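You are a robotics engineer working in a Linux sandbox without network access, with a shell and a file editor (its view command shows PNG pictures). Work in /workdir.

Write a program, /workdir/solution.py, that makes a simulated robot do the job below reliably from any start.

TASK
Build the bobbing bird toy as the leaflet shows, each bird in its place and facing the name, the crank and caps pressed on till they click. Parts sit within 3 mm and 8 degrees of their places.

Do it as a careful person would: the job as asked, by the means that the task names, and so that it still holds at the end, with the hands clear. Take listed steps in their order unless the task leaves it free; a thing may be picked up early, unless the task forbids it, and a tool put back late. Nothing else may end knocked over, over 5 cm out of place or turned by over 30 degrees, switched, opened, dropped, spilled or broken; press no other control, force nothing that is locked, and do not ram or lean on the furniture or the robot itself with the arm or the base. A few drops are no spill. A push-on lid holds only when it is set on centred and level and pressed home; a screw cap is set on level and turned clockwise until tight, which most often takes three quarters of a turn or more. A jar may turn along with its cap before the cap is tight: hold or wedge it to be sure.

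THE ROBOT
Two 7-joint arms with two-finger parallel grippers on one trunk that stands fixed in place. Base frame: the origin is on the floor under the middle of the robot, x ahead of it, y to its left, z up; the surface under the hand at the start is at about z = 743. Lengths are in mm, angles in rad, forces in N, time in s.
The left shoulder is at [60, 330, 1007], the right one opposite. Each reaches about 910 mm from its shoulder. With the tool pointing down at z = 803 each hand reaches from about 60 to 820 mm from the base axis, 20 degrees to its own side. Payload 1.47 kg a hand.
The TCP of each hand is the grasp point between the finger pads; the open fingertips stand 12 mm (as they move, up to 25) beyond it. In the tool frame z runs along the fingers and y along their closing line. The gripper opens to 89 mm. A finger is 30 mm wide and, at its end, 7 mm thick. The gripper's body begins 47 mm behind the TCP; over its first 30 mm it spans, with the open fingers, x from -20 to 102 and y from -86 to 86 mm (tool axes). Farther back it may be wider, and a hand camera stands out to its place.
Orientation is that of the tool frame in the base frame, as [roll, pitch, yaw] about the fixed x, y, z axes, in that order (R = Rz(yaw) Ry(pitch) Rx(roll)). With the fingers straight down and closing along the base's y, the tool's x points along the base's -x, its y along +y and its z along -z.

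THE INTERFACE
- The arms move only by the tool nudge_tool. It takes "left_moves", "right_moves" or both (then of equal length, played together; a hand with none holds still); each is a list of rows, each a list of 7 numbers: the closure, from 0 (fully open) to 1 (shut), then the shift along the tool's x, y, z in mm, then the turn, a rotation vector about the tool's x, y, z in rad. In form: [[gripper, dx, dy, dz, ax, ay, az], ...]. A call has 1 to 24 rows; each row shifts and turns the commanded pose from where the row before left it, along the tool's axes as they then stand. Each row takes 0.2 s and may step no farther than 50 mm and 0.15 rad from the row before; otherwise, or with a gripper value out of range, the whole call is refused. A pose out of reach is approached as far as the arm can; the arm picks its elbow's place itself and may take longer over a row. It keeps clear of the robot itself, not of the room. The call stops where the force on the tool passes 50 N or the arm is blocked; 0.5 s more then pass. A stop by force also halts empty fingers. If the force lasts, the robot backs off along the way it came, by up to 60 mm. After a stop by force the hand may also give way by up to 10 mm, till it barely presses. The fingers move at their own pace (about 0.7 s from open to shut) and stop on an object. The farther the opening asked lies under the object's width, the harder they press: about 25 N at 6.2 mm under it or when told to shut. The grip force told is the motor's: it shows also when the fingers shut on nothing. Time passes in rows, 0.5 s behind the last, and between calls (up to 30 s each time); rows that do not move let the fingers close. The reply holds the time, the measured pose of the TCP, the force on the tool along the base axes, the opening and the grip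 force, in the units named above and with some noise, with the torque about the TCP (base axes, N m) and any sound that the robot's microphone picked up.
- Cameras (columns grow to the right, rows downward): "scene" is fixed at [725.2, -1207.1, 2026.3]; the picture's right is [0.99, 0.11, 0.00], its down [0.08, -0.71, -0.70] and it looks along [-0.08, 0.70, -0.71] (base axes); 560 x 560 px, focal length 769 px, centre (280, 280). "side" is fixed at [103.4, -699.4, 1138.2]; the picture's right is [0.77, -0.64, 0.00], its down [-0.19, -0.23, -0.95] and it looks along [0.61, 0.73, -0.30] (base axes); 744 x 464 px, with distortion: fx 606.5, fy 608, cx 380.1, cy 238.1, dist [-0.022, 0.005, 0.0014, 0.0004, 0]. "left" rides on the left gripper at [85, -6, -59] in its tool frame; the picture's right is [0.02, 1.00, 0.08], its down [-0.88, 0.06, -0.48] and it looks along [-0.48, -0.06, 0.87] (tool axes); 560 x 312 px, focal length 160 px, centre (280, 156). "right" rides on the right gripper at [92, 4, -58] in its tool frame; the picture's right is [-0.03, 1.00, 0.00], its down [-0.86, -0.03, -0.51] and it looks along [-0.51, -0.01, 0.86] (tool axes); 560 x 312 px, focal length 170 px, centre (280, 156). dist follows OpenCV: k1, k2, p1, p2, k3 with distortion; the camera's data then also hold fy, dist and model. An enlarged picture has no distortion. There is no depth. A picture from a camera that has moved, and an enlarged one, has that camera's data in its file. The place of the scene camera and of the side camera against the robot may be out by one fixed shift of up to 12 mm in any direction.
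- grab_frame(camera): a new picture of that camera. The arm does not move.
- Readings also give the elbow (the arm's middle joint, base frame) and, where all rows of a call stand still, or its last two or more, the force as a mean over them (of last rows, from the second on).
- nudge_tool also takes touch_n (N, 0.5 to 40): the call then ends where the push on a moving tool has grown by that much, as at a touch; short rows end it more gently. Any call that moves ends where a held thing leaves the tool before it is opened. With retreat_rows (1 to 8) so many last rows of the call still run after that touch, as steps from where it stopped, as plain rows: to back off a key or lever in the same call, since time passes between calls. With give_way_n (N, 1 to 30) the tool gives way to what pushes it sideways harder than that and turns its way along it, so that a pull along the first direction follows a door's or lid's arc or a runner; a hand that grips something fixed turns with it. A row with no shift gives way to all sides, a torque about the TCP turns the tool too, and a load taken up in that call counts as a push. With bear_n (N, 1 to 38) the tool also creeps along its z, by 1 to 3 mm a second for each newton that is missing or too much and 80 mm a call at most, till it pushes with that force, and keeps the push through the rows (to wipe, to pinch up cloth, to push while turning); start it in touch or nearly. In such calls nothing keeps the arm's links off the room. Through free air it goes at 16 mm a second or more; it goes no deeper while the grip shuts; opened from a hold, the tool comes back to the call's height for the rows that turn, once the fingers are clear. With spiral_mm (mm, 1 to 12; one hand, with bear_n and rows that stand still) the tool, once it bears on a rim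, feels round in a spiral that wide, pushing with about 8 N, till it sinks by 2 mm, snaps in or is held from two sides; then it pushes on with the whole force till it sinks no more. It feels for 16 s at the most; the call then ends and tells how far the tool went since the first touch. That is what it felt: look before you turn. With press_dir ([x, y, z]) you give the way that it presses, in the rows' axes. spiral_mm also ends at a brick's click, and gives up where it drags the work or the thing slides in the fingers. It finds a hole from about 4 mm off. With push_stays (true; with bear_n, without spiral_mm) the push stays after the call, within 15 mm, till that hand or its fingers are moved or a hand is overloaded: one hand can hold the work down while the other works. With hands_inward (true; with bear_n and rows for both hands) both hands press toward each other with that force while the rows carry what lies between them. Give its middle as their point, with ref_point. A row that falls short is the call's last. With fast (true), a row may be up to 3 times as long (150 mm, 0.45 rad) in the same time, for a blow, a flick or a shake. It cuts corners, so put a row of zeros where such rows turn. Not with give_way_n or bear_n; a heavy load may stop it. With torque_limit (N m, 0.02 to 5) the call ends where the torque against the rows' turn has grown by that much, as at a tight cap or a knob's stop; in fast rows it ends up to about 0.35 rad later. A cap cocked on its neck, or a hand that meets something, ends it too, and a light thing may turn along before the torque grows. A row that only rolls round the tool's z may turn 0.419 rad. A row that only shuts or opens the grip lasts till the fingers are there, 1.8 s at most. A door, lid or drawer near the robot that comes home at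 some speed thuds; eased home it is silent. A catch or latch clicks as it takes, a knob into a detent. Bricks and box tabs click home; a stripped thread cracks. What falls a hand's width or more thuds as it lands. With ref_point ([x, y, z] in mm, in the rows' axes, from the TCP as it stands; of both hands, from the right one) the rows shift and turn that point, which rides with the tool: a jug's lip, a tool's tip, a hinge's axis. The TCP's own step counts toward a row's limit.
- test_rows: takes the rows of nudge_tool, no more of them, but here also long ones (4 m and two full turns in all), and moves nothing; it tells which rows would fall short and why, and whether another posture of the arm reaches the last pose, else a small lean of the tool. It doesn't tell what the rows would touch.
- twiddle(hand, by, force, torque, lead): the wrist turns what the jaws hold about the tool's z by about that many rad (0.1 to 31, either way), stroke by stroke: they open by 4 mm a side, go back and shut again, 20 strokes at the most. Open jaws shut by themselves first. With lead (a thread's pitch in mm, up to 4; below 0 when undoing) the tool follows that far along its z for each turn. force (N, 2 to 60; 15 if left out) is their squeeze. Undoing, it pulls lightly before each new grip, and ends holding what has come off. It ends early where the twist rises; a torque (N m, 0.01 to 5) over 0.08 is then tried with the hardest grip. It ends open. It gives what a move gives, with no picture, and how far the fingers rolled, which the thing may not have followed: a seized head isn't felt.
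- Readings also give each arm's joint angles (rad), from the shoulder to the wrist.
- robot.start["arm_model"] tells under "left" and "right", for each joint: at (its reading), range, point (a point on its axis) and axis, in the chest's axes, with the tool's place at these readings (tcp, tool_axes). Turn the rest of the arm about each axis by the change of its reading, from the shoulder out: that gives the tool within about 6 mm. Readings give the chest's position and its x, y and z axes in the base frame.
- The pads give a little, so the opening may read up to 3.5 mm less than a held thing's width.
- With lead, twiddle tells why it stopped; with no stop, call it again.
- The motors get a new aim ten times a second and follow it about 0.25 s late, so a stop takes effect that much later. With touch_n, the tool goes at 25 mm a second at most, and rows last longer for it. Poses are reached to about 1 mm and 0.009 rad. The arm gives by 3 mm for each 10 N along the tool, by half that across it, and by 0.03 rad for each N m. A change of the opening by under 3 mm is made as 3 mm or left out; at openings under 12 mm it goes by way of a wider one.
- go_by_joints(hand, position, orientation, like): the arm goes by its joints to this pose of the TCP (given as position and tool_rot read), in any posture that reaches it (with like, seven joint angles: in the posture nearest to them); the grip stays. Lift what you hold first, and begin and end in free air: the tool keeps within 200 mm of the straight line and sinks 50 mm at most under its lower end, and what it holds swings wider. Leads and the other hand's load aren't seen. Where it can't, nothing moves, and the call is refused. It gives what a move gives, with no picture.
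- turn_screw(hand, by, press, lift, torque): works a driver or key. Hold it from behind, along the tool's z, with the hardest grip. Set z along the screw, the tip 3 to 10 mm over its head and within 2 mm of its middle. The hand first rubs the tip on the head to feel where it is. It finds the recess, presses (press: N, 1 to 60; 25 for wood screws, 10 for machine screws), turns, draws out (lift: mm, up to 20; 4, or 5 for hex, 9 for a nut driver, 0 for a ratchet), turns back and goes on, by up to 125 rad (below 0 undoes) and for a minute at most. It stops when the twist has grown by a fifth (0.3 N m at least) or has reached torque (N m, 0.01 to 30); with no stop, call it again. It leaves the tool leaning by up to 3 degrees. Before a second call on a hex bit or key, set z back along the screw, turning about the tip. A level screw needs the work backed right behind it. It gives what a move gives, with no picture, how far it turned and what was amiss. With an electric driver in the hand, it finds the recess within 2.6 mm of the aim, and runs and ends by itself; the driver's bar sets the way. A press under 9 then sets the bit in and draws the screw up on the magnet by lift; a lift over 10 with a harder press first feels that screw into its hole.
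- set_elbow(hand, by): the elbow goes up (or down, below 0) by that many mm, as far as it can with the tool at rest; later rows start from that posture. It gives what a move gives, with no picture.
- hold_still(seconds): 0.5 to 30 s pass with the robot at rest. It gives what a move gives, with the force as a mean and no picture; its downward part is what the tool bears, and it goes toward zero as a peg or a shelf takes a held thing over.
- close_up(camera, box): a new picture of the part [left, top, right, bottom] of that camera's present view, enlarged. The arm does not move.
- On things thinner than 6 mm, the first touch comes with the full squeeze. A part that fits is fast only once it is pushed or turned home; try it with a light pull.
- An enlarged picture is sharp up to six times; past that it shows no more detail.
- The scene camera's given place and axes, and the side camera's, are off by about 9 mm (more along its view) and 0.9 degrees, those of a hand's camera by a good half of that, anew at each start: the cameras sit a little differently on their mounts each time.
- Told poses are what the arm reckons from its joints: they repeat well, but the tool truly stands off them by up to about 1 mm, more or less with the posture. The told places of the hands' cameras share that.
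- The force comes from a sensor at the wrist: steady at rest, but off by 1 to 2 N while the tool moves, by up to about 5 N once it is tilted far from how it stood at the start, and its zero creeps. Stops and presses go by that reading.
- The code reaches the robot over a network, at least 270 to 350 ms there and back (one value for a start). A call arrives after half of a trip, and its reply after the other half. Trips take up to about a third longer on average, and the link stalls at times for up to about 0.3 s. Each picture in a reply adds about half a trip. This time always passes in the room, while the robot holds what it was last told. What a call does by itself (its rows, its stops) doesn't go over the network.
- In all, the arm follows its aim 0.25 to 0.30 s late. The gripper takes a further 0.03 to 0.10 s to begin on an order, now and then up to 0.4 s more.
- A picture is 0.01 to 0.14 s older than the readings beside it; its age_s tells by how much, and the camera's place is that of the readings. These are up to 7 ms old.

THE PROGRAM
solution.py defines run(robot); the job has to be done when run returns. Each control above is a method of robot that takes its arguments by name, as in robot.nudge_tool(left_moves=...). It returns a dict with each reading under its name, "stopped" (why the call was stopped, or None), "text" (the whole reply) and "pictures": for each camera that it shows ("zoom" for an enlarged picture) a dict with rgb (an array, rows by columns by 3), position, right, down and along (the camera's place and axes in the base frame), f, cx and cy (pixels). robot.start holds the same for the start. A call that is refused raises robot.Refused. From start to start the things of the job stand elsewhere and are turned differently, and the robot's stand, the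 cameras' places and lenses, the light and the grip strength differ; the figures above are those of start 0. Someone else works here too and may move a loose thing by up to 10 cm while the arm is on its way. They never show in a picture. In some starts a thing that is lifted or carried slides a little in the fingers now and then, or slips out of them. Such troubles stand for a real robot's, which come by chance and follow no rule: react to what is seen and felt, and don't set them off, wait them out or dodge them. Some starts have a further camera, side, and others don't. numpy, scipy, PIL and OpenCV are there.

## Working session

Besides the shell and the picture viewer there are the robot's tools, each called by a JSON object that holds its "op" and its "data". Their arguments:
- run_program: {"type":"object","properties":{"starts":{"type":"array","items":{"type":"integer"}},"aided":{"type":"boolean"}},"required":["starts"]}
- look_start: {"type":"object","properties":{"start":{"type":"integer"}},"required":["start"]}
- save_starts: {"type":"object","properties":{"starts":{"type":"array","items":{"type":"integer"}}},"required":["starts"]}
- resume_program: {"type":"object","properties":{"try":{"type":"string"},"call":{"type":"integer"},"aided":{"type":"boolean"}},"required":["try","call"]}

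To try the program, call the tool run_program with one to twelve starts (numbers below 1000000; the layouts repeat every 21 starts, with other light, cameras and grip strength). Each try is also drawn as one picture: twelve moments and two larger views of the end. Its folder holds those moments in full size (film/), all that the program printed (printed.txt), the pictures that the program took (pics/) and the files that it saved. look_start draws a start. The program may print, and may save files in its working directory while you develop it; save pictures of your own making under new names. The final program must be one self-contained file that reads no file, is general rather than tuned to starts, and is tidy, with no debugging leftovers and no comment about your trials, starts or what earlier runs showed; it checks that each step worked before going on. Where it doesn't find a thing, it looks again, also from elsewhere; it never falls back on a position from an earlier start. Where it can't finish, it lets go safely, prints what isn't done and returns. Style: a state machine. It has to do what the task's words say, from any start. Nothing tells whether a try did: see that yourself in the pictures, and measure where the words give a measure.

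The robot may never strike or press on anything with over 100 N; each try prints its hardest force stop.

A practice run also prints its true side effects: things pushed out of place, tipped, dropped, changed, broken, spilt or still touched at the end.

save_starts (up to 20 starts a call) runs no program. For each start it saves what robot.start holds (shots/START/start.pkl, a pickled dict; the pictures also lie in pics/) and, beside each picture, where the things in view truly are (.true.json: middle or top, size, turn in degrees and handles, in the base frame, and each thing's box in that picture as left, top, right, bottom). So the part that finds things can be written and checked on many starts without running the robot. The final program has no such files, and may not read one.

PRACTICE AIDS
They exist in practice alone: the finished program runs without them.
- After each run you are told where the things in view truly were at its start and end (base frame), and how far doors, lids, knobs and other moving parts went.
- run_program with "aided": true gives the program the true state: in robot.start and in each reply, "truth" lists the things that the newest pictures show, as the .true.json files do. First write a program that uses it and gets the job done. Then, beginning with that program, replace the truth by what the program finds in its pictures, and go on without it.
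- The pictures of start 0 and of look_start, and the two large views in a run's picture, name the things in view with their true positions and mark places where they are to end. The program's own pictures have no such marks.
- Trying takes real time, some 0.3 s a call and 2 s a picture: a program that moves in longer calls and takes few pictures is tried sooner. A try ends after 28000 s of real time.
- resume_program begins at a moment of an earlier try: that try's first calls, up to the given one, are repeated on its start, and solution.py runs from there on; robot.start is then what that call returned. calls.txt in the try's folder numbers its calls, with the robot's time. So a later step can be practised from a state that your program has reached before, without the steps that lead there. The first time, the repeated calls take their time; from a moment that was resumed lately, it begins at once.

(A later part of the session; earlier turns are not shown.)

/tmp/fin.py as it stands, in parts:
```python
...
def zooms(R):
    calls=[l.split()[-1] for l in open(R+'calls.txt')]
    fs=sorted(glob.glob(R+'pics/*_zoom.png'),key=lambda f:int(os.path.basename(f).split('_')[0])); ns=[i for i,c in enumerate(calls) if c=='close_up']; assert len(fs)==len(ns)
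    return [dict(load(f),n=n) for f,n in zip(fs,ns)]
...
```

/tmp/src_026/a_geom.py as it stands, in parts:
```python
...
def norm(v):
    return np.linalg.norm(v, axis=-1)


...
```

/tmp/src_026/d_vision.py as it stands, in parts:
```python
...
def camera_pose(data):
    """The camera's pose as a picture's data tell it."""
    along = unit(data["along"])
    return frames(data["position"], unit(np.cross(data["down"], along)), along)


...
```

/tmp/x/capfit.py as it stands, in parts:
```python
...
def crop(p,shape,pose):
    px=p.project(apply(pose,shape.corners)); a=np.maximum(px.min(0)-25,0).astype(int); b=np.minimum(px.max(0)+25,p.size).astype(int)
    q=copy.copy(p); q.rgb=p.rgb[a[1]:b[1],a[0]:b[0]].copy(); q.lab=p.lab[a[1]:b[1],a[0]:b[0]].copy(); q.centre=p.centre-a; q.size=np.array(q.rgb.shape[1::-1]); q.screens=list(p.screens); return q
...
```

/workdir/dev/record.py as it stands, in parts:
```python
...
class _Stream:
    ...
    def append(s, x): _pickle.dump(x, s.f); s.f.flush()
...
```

View /tmp/order.png

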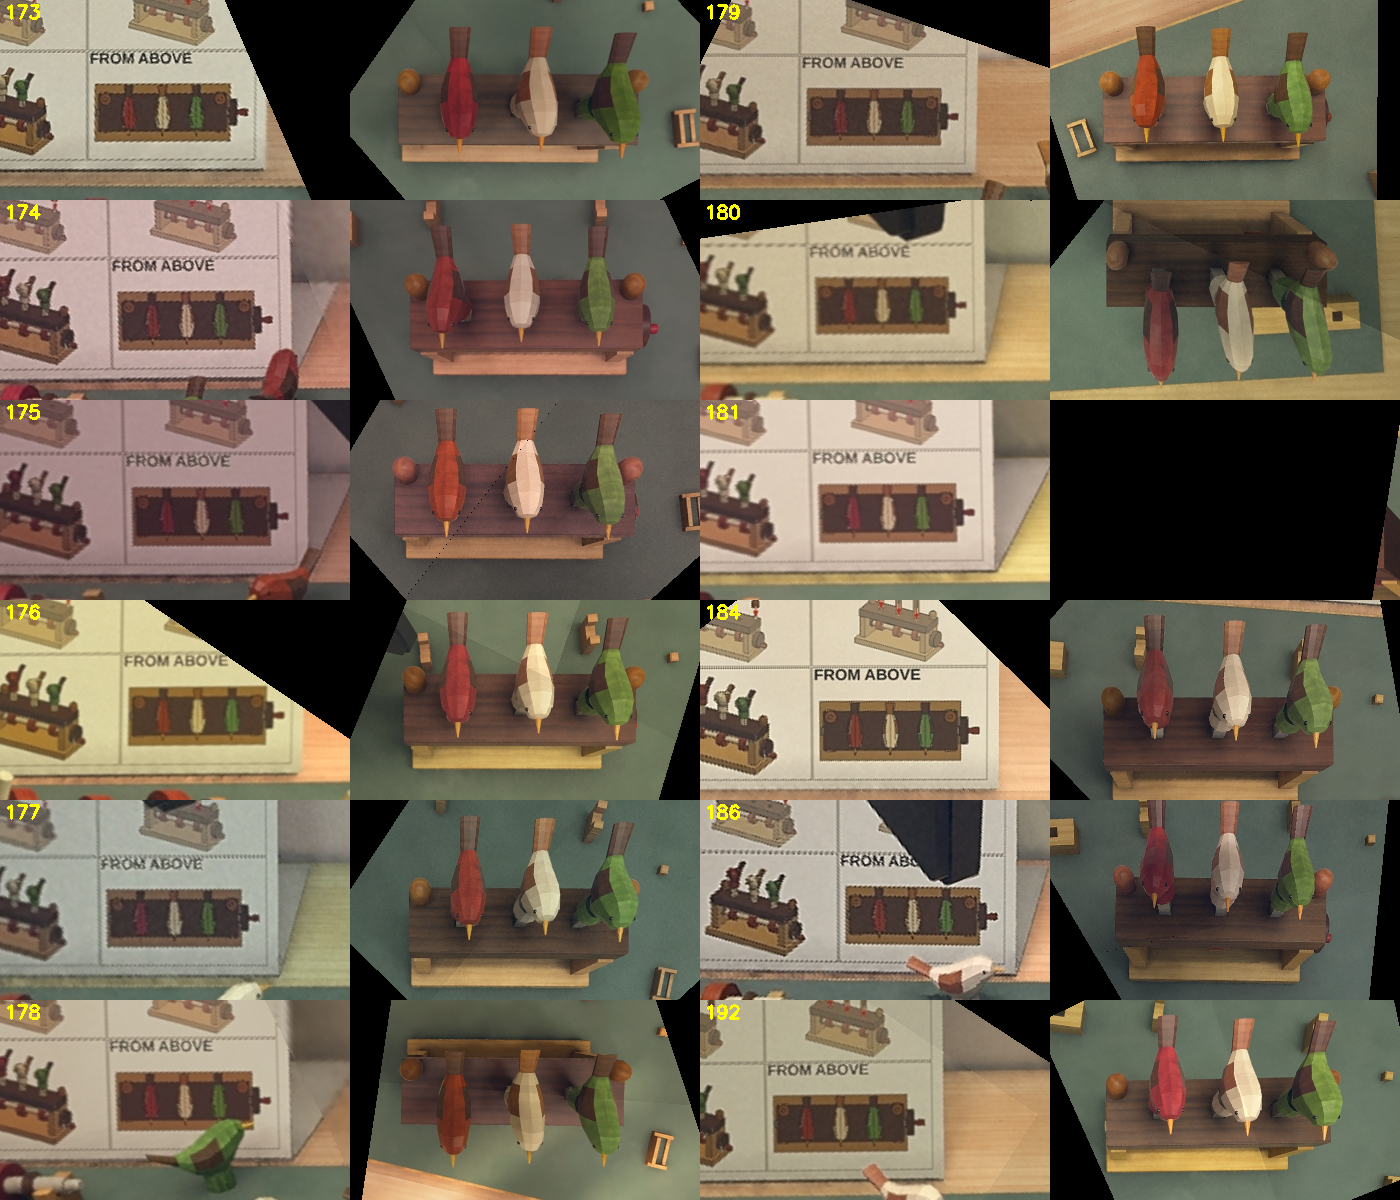

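```bash
cd /workdir && cat > /tmp/crop.py <<'E'
exec(open('/tmp/fin.py').read())
R=sys.argv[1]; P=np.array(eval(sys.argv[2]),float); r=float(sys.argv[3]); lo=int(sys.argv[4]); hi=int(sys.argv[5])
out=[];eyes=[]
for d in zooms(R):
    if not lo<=d['n']<=hi: continue
    T=camera_pose(d); L=(P-T[:3,3])@T[:3,:3]
    if L[2]<30: continue
    px=np.array([d['cx'],d['cy']])+d['f']*L[:2]/L[2]; k=d['f']/L[2]
    im=cv2.imread(d['file'])
    if not(.5*r*k<px[0]<im.shape[1]-.5*r*k and .5*r*k<px[1]<im.shape[0]-.5*r*k): continue
    if any(norm(e-T[:3,3])<20 for e in eyes): continue
    eyes.append(T[:3,3])
    M=np.array([[r*k/160,0,px[0]-r*k],[0,r*k/160,px[1]-r*k]])
    c=cv2.warpAffine(im,M,(320,320),flags=cv2.INTER_CUBIC|cv2.WARP_INVERSE_MAP); cv2.putText(c,'%d %.1f'%(d['n'],k),(4,18),0,.6,(0,255,255),2); out.append((k,c))
out=[c for k,c in sorted(out,key=lambda o:-o[0])[:12]]
while len(out)%4: out.append(0*out[0])
cv2.imwrite('/tmp/crop.png',np.vstack([np.hstack(out[i:i+4]) for i in range(0,len(out),4)]))
E
grep -c . runs/026_start181/calls.txt; python /tmp/crop.py runs/026_start181/ 590,-203,773 45 340 2000; cat src/c_parts.py src/f_bench.py
```

```text
1362

# --------------------------------------------------------------------------- the kit
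# Sizes in mm; the whole kit may be some percent larger or smaller, which is measured.
# Toy axes: x along the frame toward the crank, y from the name toward the pins, z up.

BOARD_HALF, BOARD_THICKNESS, SHAFT_REST = np.array([156.1, 351.4]), 11.5, 17.5
POST_INNER, POST_OUTER, POST_HALF, POST_TOP = 76.14, 89.88, 29.28, 69.8
PIN_X, PIN_Y, PIN_TOP = 82.95, 19.5, 98.3
SHAFT_RADIUS, SHAFT_Z, SHOULDER, STUB_END = 5.75, 44.05, 94.64, 103.44
CAM_PITCH, CAM_RADIUS, CAM_THROW = 48.82, 15.31, 2.92
CAM_PHASES = np.radians([90, 210, 330])
DECK_HALF, DECK_HEIGHT = np.array([92.5, 27.1]), 17.2
CRANK_RADIUS, CRANK_THICKNESS = 19.44, 12.68
CAP_RADIUS, CAP_HEIGHT = 8.74, 19.3
ROD_HALF, ROD_LENGTH = 4.89, 58.4
BIRD_HALF, SOCKET_DEPTH = 11.35, 11.0
DECK_Z, CAP_Z, ROD_Z = 70.3, 88.3, 60.4  # their undersides in the toy; a rod's at half stroke


def frame_shape(scale):
    plate = [(1.4, 1.4, 1.45), (0, 1.4, 2.85), (1.4, 0, 2.85), (0, 1.4, 14.2), (1.4, 0, 14.2), (1.4, 1.4, 15.6)]
    solids = [Solid([(a * (97.36 - dx), b * (41.26 - dy), z)
                     for a in (-1, 1) for b in (-1, 1) for dx, dy, z in plate], "wood")]
    prong = [(POST_HALF, 15.6), (POST_HALF, POST_TOP), (8.64, POST_TOP), (6.31, 64.4), (6.31, 15.6)]
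    for end in (-1, 1):
        xs = (end * POST_INNER, end * POST_OUTER)
        solids.append(box(xs, (-8, 8), (15.6, SHAFT_Z - SHAFT_RADIUS), "wood"))
        solids += [Solid([(x, side * y, z) for x in xs for y, z in prong], "wood") for side in (-1, 1)]
        solids.append(lathe([(3.9, POST_TOP), (3.9, PIN_TOP - 1.3), (2.6, PIN_TOP)], "pale", end * PIN_X, PIN_Y, 20))
    return Shape(solids, (), 3.0, scale)


def shaft_shape(scale):
    """Along z, the stub for the crank at its upper end."""
    solids = [lathe([(4.75, -95.64), (SHAFT_RADIUS, -SHOULDER), (SHAFT_RADIUS, SHOULDER)], "pale", sides=20),
              lathe([(3.68, SHOULDER), (3.68, STUB_END - 1), (2.68, STUB_END)], "pale", sides=16)]
    solids += [lathe([(9.4, end * 69.81), (9.4, end * 74.27)], "dark", sides=24) for end in (-1, 1)]
    for z, phase in zip((-CAM_PITCH, 0, CAM_PITCH), CAM_PHASES):
        solids.append(lathe([(CAM_RADIUS, z - 6.65), (CAM_RADIUS, z + 6.65)], "red",
                            CAM_THROW * np.cos(phase), CAM_THROW * np.sin(phase)))
    return Shape(solids, (), 2.5, scale)


def deck_shape(scale):
    rims = []
    for z, normal in ((0, -Z), (DECK_HEIGHT, Z)):
        rims += [(ring(5.26 * 2 ** 0.5, z, x, 0, 4), normal) for x in (-CAM_PITCH, 0, CAM_PITCH)]
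        rims += [(ring(4.22, z, x, PIN_Y, 20), normal) for x in (-PIN_X, PIN_X)]
    return Shape([box(*np.outer(DECK_HALF, (-1, 1)), (0, DECK_HEIGHT), "dark")], rims, 2.0, scale)


def crank_shape(scale):
    """The hole faces -z; the knob stands toward -y."""
    radius, thick = CRANK_RADIUS, CRANK_THICKNESS
    solids = [lathe([(radius - 1, 0), (radius, 1), (radius, thick - 1), (radius - 1, thick)], "dark", sides=48),
              lathe([(2.9, thick), (3.1, 16.5)], "red", 0, -12.6, 16),
              lathe([(3.1, 16.5), (4.77, 19.8), (4.77, 26.9), (3.6, 28.1)], "red", 0, -12.6, 20)]
    return Shape(solids, [(ring(4.3, 0, sides=16), -Z)], 1.5, scale)


def cap_shape(scale):
    profile = [(CAP_RADIUS, 0), (CAP_RADIUS, 11.65), (7.4, 15.5), (3, CAP_HEIGHT)]
    return Shape([lathe(profile, "brown")], [(ring(4.2, 0, sides=16), -Z)], 1.0, scale)


def rod_shape(scale):
    wide, narrow = ROD_HALF * 2 ** 0.5, (ROD_HALF - 1.16) * 2 ** 0.5
    profile = [(narrow, 0), (wide, 1.17), (wide, ROD_LENGTH - 1.17), (narrow, ROD_LENGTH)]
    return Shape([lathe(profile, "pale", sides=4)], (), 1.2, scale)


def bird_shape(scale, paint):
    """The beak points along -y. Sections are given as place, height, half width and half height."""
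    def loft(sections, colour):
        angles = np.arange(10) * np.pi / 5
        rings = [np.c_[a * np.sin(angles), np.full(10, y), z + b * np.cos(angles)] for y, z, a, b in sections]
        return [Solid(np.vstack(pair), colour) for pair in zip(rings, rings[1:])]

    body = [(-25.4, 38.97, 1.96, 2.0), (-23.95, 38.75, 5.6, 6.4), (-18.4, 37.87, 8.67, 10.0),
            (-11.9, 33.36, 10.7, 15.6), (-4.2, 28.4, 11.93, 17.38), (6.0, 26.36, 11.5, 12.8),
            (15.4, 26.2, 8.7, 10.06), (23.35, 30.37, 5.28, 4.34)]
    beak, tail = [(-34.16, 38.93, 0.4, 0.4), body[0]], [body[-1], (38.93, 40.05, 6.58, 1.74)]
    socket = lathe([(10.13, 0), (10.13, 14.25)], paint, sides=24)
    return Shape(loft(beak, "wood") + loft(body, paint) + loft(tail, "brown") + [socket], (), 1.5, scale)


def mat_shape(scale):
    corners = np.array([(-1, -1, 0), (1, -1, 0), (1, 1, 0), (-1, 1, 0)]) * [*(BOARD_HALF - 2.5), 0]
    return Shape([Solid(np.vstack([corners, (0, 0, -1)]), "mat")], (), 8.0, scale)


def fixtures_shape(scale):
    """What is built onto the board (x away from the robot): rod block, shaft rests, crank tray, pegs."""
    solids = [box((58.7, 87.7), (170, 312), (0, 15.6), "wood"), box((-87, -48), (-212, -190), (0, 7), "wood")]
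    for y in (-84.5, 85.5):
        solids += [box(xs, (y - 4.8, y + 4.8), (0, top), "wood")
                   for xs, top in (((73.7, 102.8), SHAFT_REST), ((73.7, 81.2), 25), ((95.3, 102.8), 25))]
    solids += [box((54, 63), (y - 4.5, y + 4.5), (0, 6), "wood") for y in (-176, -239, -302.5)]
    return Shape(solids, (), 2.5, scale)



# How each paint differs from the mat in log(red / green) and log(green / blue), and how widely that varies.
TINTS = {"green": (-0.10, 0.46, 0.07, 0.17), "red": (0.78, 0.06, 0.15, 0.26), "pale": (0.20, 0.10, 0.06, 0.09),
         "brown": (0.46, 0.32, 0.11, 0.24), "dark": (0.35, 0.02, 0.09, 0.16), "wood": (0.34, 0.33, 0.10, 0.19)}
BIRD_NAMES = {"red": "red bird", "pale": "white bird", "green": "green bird"}


def spins(axis, count, about=(0, 0, 0)):
    return np.array([turn(axis * 2 * np.pi * k / count, np.asarray(about, float)) for k in range(count)])


class Part:
    """One part of the kit: its form, the ways it can lie, where it is and where it belongs."""

    def __init__(self, kind, scale, paint=None):
        self.kind, self.name = kind, BIRD_NAMES.get(paint, kind)
        self.pose = self.in_hand = self.taken = None  # in the room; in the tool, as seen and as first gripped
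        self.twins = np.eye(4)[None]
        if kind == "frame":
            self.shape, self.paint, self.undersides = frame_shape(scale), "wood", [-Z]
        elif kind == "camshaft":
            self.shape, self.paint, self.undersides = shaft_shape(scale), "red", [-Y, X, Y, -X]
        elif kind == "crank":
            self.shape, self.paint = crank_shape(scale), "dark"
            self.undersides = [-Y, -Z, X, -X, Y, unit((0, 0.5, 0.87))]
        elif kind == "deck":
            self.shape, self.paint, self.undersides = deck_shape(scale), "dark", [-Z, -Y, Y]
            self.twins = spins(Y, 2, self.shape.centre)
        elif kind == "cap":
            self.shape, self.paint, self.undersides = cap_shape(scale), "brown", [-Z, X, Z]
            self.twins = spins(Z, 24)
        elif kind == "rod":
            self.shape, self.paint, self.undersides = rod_shape(scale), "pale", [-Z, X]
            self.twins = (spins(Y, 2, self.shape.centre)[:, None] @ spins(Z, 4)).reshape(-1, 4, 4)
        else:
            self.shape, self.paint, self.undersides = bird_shape(scale, paint), paint, [-Z, X, -X]

    def lying(self, underside):
        """Its distinct poses on that side, with its middle over the origin."""
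        pose = turn(swing(underside, -Z))
        middle = apply(pose, self.shape.centre)
        pose = shift(-middle[0], -middle[1], -apply(pose, self.shape.corners)[:, 2].min()) @ pose
        alike = np.sum(self.twins[:, :3, :3] @ underside @ underside > 0.999)
        return headings(pose, np.arange(0, 360 / alike, 5 if self.shape.radius > 60 else 15))


# --------------------------------------------------------------------------- the bench

WORK_PLACE = np.array([640.0, 0.0, 752.0])  # before the robot, a board's thickness above the table
HARDEST_PRESS = 41.0


class Terrain:
    """A height map, by the millimetre, of all that a hand has to stay above."""

    ORIGIN, SIZE = np.array([100, -850]), np.array([1000, 1700])

    def __init__(self, heights, bodies):
        self.heights, self.grown = np.float32(heights + np.zeros(self.SIZE, np.float32)), {}
        for bulk, pose in bodies:
            for solid in bulk.solids:
                corners, planes = apply(pose, solid.corners)[:, :2] - self.ORIGIN, solid.planes @ inv(pose)
                low, high = np.clip([corners.min(0), corners.max(0) + 1], 0, self.SIZE).astype(int)
                x, y = np.ogrid[low[0]:high[0], low[1]:high[1]]
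                top, bottom = 1e6, -1e6
                for a, b, c, d in planes:
                    level = -(a * (x + self.ORIGIN[0]) + b * (y + self.ORIGIN[1]) + d) / (c + 1e-9)
                    top, bottom = (np.minimum(top, level), bottom) if c > -1e-9 else (top, np.maximum(bottom, level))
                self.heights[x, y] = np.maximum(self.heights[x, y], np.where(top >= bottom, top, 0))

    def height(self, points, margin=0):
        """The greatest height within a margin (mm) round each point."""
        if margin not in self.grown:
            form = cv2.MORPH_ELLIPSE if margin < 20 else cv2.MORPH_RECT
            self.grown[margin] = cv2.dilate(self.heights, cv2.getStructuringElement(form, (2 * margin + 1,) * 2))
        cells = np.clip((points[..., :2] + (0.5 - self.ORIGIN)).astype(int), 0, self.SIZE - 1)
        return self.grown[margin][cells[..., 0], cells[..., 1]]

    def room(self, points, margin):
        """How far the lowest of some points stays above it."""
        return (points[..., 2] - self.height(points, margin)).min(-1)

    def clears(self, points, radius):
        """Whether balls round all of some points stay above it."""
        return self.room(points, radius) > radius


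def surroundings(scale, leeway):
    """The room that is left to the leaflet behind the board and to whatever stands beside it."""
    depth = BOARD_HALF[0] * scale + 24 - leeway
    leaflet = [(depth + x, y, z) for y in (-260, 290) for x, z in ((0, -20), (0, 0), (143, 270), (290, 270))]
    heap = [(64 + 3 * leeway, -20), (64 + 3 * leeway, 2 * leeway), (44 + 3 * leeway, 31 + 2 * leeway)]
    return Bulk([Solid(leaflet), lathe(heap, None, -76, -450, 12), box((-250, 400), (-900, -530), (-20, 300)),
                 box((-900, 400), (555, 1000), (-20, 1500)), box((depth + 158, 600), (-900, 900), (-20, 1500))])


def ball_points(centre, radius):
    return centre + radius * unit([p for p in itertools.product((-1, 0, 1), repeat=3) if any(p)])


class Bench:
    """Both arms and what is known of the things before them; moves the hands about safely."""

    def __init__(self, robot):
        self.arms = [Arm(robot, "left"), Arm(robot, "right")]
        self.chance = np.random.default_rng(0)
        self.parts = []
        self.cramped = False  # whether the hands have to make do with less leeway
        self.set_board(shift(*WORK_PLACE), 1.0, unknown_height=115)

    def set_board(self, pose, scale, unknown_height=0.0):
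        """Notes where the board lies; until the parts are found, anything up to some height may be on it."""
        self.board, self.scale, self.fixtures = pose, scale, fixtures_shape(scale)
        slab = Bulk([box(*np.outer(BOARD_HALF * scale, (-1, 1)), (-20, 0))])
        self.floor = Terrain(pose[2, 3] - BOARD_THICKNESS * scale, [(slab, pose)])
        self.grounds = [Terrain(self.floor.heights + unknown_height, [(surroundings(scale, leeway), pose)]).heights
                        for leeway in (12, 0)]

    def other(self, arm):
        return self.arms[1 - self.arms.index(arm)]

    def bodies(self, but=()):
        """The shapes and poses of the board's fixtures and of the parts whose places are known."""
        parts = [part for part in self.parts if part.pose is not None and part not in but]
        return [(self.fixtures, self.board)] + [(part.shape, part.pose) for part in parts]

    def terrain(self, but=()):
        return Terrain(self.grounds[self.cramped], self.bodies([*but, *(arm.load for arm in self.arms)]))

    def grounded(self, part):
        """A part's pose, lifted by as much as it seems to be sunk into the board or the table."""
        corners = apply(part.pose, part.shape.corners)
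        return shift(0, 0, max(self.floor.height(corners).min() - corners[:, 2].min(), 0)) @ part.pose

    def elbow_room(self, arm, joints, other_joints):
        """The least distance between the two arms."""
        mine, theirs = arm_places(arm.shoulder, joints)[1], arm_places(self.other(arm).shoulder, other_joints)[1]
        return np.min(norm(mine[:, None, :3] - theirs[:, :3]) - mine[:, 3:] - theirs[:, 3])

    def travel(self, arm, goal, make_room=True):
        """Takes a hand to a pose: up as far as needed, across by the joints, and down."""
        terrain, other, points = self.terrain(), self.other(arm), arm.outer_points()
        for level in np.arange(min(arm.pose[2, 3], goal[2, 3]), self.board[2, 3] + 480, 20):
            start, end = arm.raised(arm.pose, level), arm.raised(goal, level)
            now, first, last = solve_joints(arm.shoulder, np.array([arm.pose, start, end]))[0]
            way = np.linspace(arm.joints + wrap(first - now), last, 25)
            tools, balls = map(np.array, zip(*(arm_places(arm.shoulder, joints) for joints in way)))
            if terrain.room(apply(tools, points), 12).min() > 12 and terrain.clears(balls[:, 1, :3], WRIST_RADIUS - 10):
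                break
        else:
            raise Trouble("no free way for the %s hand" % arm.side)
        postures = [now, *way[::2], solve_joints(arm.shoulder, goal)[0]]
        if make_room and min(self.elbow_room(arm, joints, other.joints) for joints in postures) < 25:
            self.rest(other, wide=True)
        if start[2, 3] > arm.pose[2, 3] + 1:
            arm.move_to(start)
        arm.swing_to(end)
        if end[2, 3] > goal[2, 3] + 1:
            arm.move_to(goal, pace=10, touch_n=10)

    def resting_pose(self, arm):
        """Out of the other hand's way, with the camera toward the board."""
        place = (430, self.board[1, 3] / 2 + 320 * arm.sign, self.board[2, 3] + 300)
        return frames(place, unit((-0.7, 0.7 * arm.sign, 0)), -Z) @ turn(-0.3 * Y)

    def rest(self, arm, wide=False):
        """Takes a hand out of the other's way; wide, it goes as far to its side as the room allows."""
        poses = np.array([shift(0, out * arm.sign, out / 2) @ self.resting_pose(arm) for out in range(0, 121, 10)])
        if wide:
            terrain = self.terrain()
            free = (arm.strain(poses, terrain) < 1) & (terrain.room(apply(poses, arm.outer_points()), 25) > 0)
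            poses = poses[max(free.sum() - 1, 0):]
            LOG("wide", arm.side, poses[0][:3, 3])
        if norm(poses[:, :3, 3] - arm.pose[:3, 3]).min() > 20:
            self.travel(arm, poses[0], make_room=False)

    def viewpoints(self, arm, points, distance, count, side=Z, tries=2500):
        """Some tool poses, well apart, from which the camera sees one side of the points past the fingers."""
        axis = unit(np.c_[self.chance.uniform(-0.5, 0.5, (tries, 2)), -np.ones(tries)])
        tools = frames(0.0, unit(np.cross(axis, self.chance.normal(size=(tries, 3)))), axis)
        top, bottom = -np.arctan(arm.lens.centre[1] / arm.lens.f), 0.2
        aims = self.chance.normal((0, (top + bottom) / 2), (0.2, 0.08), (tries, 2))
        aims = apply(arm.mount, distance * unit(np.c_[np.tan(aims), np.ones(tries)]))
        tools[:, :3, 3] = points.mean(0) - np.einsum("nij,nj->ni", tools[:, :3, :3], aims)
        terrain = self.terrain()
        tools = tools[arm.strain(tools, terrain) < 0.8]
        tools = tools[terrain.room(apply(tools, arm.hand(arm.gap)[1][::4]), 12) > 30]
        if not len(tools):
            raise Trouble("the %s hand finds no place to look from" % arm.side)
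        cameras = tools @ arm.mount
        local, rays = apply(inv(cameras), points), unit(points - cameras[:, None, :3, 3])
        rise = np.arctan2(local[..., 1], local[..., 2])
        worth = (rise > top) * (rise < bottom) * (rays @ side < 0) * np.clip(-3 * rays[..., 2] - 1.3, 0.01, 1)
        novelty, chosen = np.full(worth.shape, 2.0), []
        for _ in range(count):
            k = np.argmax(np.sum(worth * novelty, axis=1) * (1 + 0.1 * rays[..., 2].mean(1)))
            apart = norm(rays - rays[k]) + norm(tools[:, None, :3, 2] - tools[k, :3, 2])
            novelty = np.minimum(novelty, apart + 2 * (1 - worth[k]))
            chosen.append(k)
        rolls = solve_joints(arm.shoulder, tools[chosen])[0][:, 6]
        return tools[chosen][np.argsort(rolls * np.sign(rolls.mean() - arm.joints[6]))]

    def vantage(self, arm, tool, parts, points):
        """A tool pose with a free way to a given one, from which neither hand nor load hides some parts and points."""
        terrain, bulk, tools = self.terrain(), apply(tool, arm.outer_points()), [tool]
        for rise, aside in itertools.product((0, 30), grid((-90, 90), (-90, 90), 30)):
            pose, way = shift(*aside + rise * Z) @ tool, np.linspace(0 * aside, aside, 9)[:, None] + rise * Z
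            if terrain.room(bulk + way, 10).min() > 10 and arm.strain(pose, terrain) <= max(arm.strain(tool), 1):
                tools.append(pose)

        def worth(pose):
            view = arm.view_from(pose)
            shares = [exposure(view, part.shape, part.pose, self.bodies([part, arm.load])) for part in parts]
            shares.append(view.shows(points, self.bodies([*parts, arm.load])).mean() ** 2)
            return np.sum(np.sqrt(shares)) - norm((pose - tool)[:3, 3]) / 200

        return max(tools, key=worth)

    def look(self, arm, points, detail=0.0):
        picture, other = arm.look(points, detail), self.other(arm)
        picture.screens.append((other.hand(other.gap)[0], other.pose))
        return picture

    def look_at(self, arm, shape, pose, margin=12):
        return self.look(arm, np.vstack([apply(pose, shape.corners) + step for step in ball_points(0, margin)]))

    def look_round(self, centre, radius, count, detail=1.6, side=Z):
        """Pictures of one side of a place from several directions, by the nearer of the empty hands."""
        arm = min(self.arms, key=lambda arm: (bool(arm.load), norm(centre - arm.shoulder)))
        points, pictures = ball_points(centre, radius), []
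        self.rest(self.other(arm))
        arm.set_gap(WIDEST_GAP)
        for pose in self.viewpoints(arm, points, 110 + 1.4 * radius, count, side):
            self.travel(arm, pose)
            pictures.append(self.look(arm, points, detail))
        return pictures


def press_home(pushes, travel):
    """Pushes harder step by step till something clicks, and eases off again.

    Each push is an arm, a point and a way. The first one presses, and may go so many mm; a second holds against it.
    """
    anchors, (presser, _, inward) = {arm: arm.pose for arm, _, _ in pushes}, pushes[0]
    clicks, sideways = presser.clicks, np.zeros(3)
    for force in range(8, 70, 5):
        play({arm: straight_way(arm.aim, arm.pushing(anchors[arm], point, force * way + sideways), 3)
              for arm, point, way in pushes})
        gone = sum((arm.pose - anchors[arm])[:3, 3] @ way for arm, _, way in pushes)
        felt = -presser.force @ inward
        LOG("press", force, felt, gone, *[(arm.pose - anchors[arm])[:3, 3] for arm in anchors])
        if presser.clicks > clicks or presser.stopped or felt > HARDEST_PRESS or gone > travel:
            break
        if len(pushes) == 1:
            sideways += 0.6 * (presser.force + felt * inward)
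    play({arm: straight_way(arm.aim, arm.pose, 5) for arm in anchors})
```

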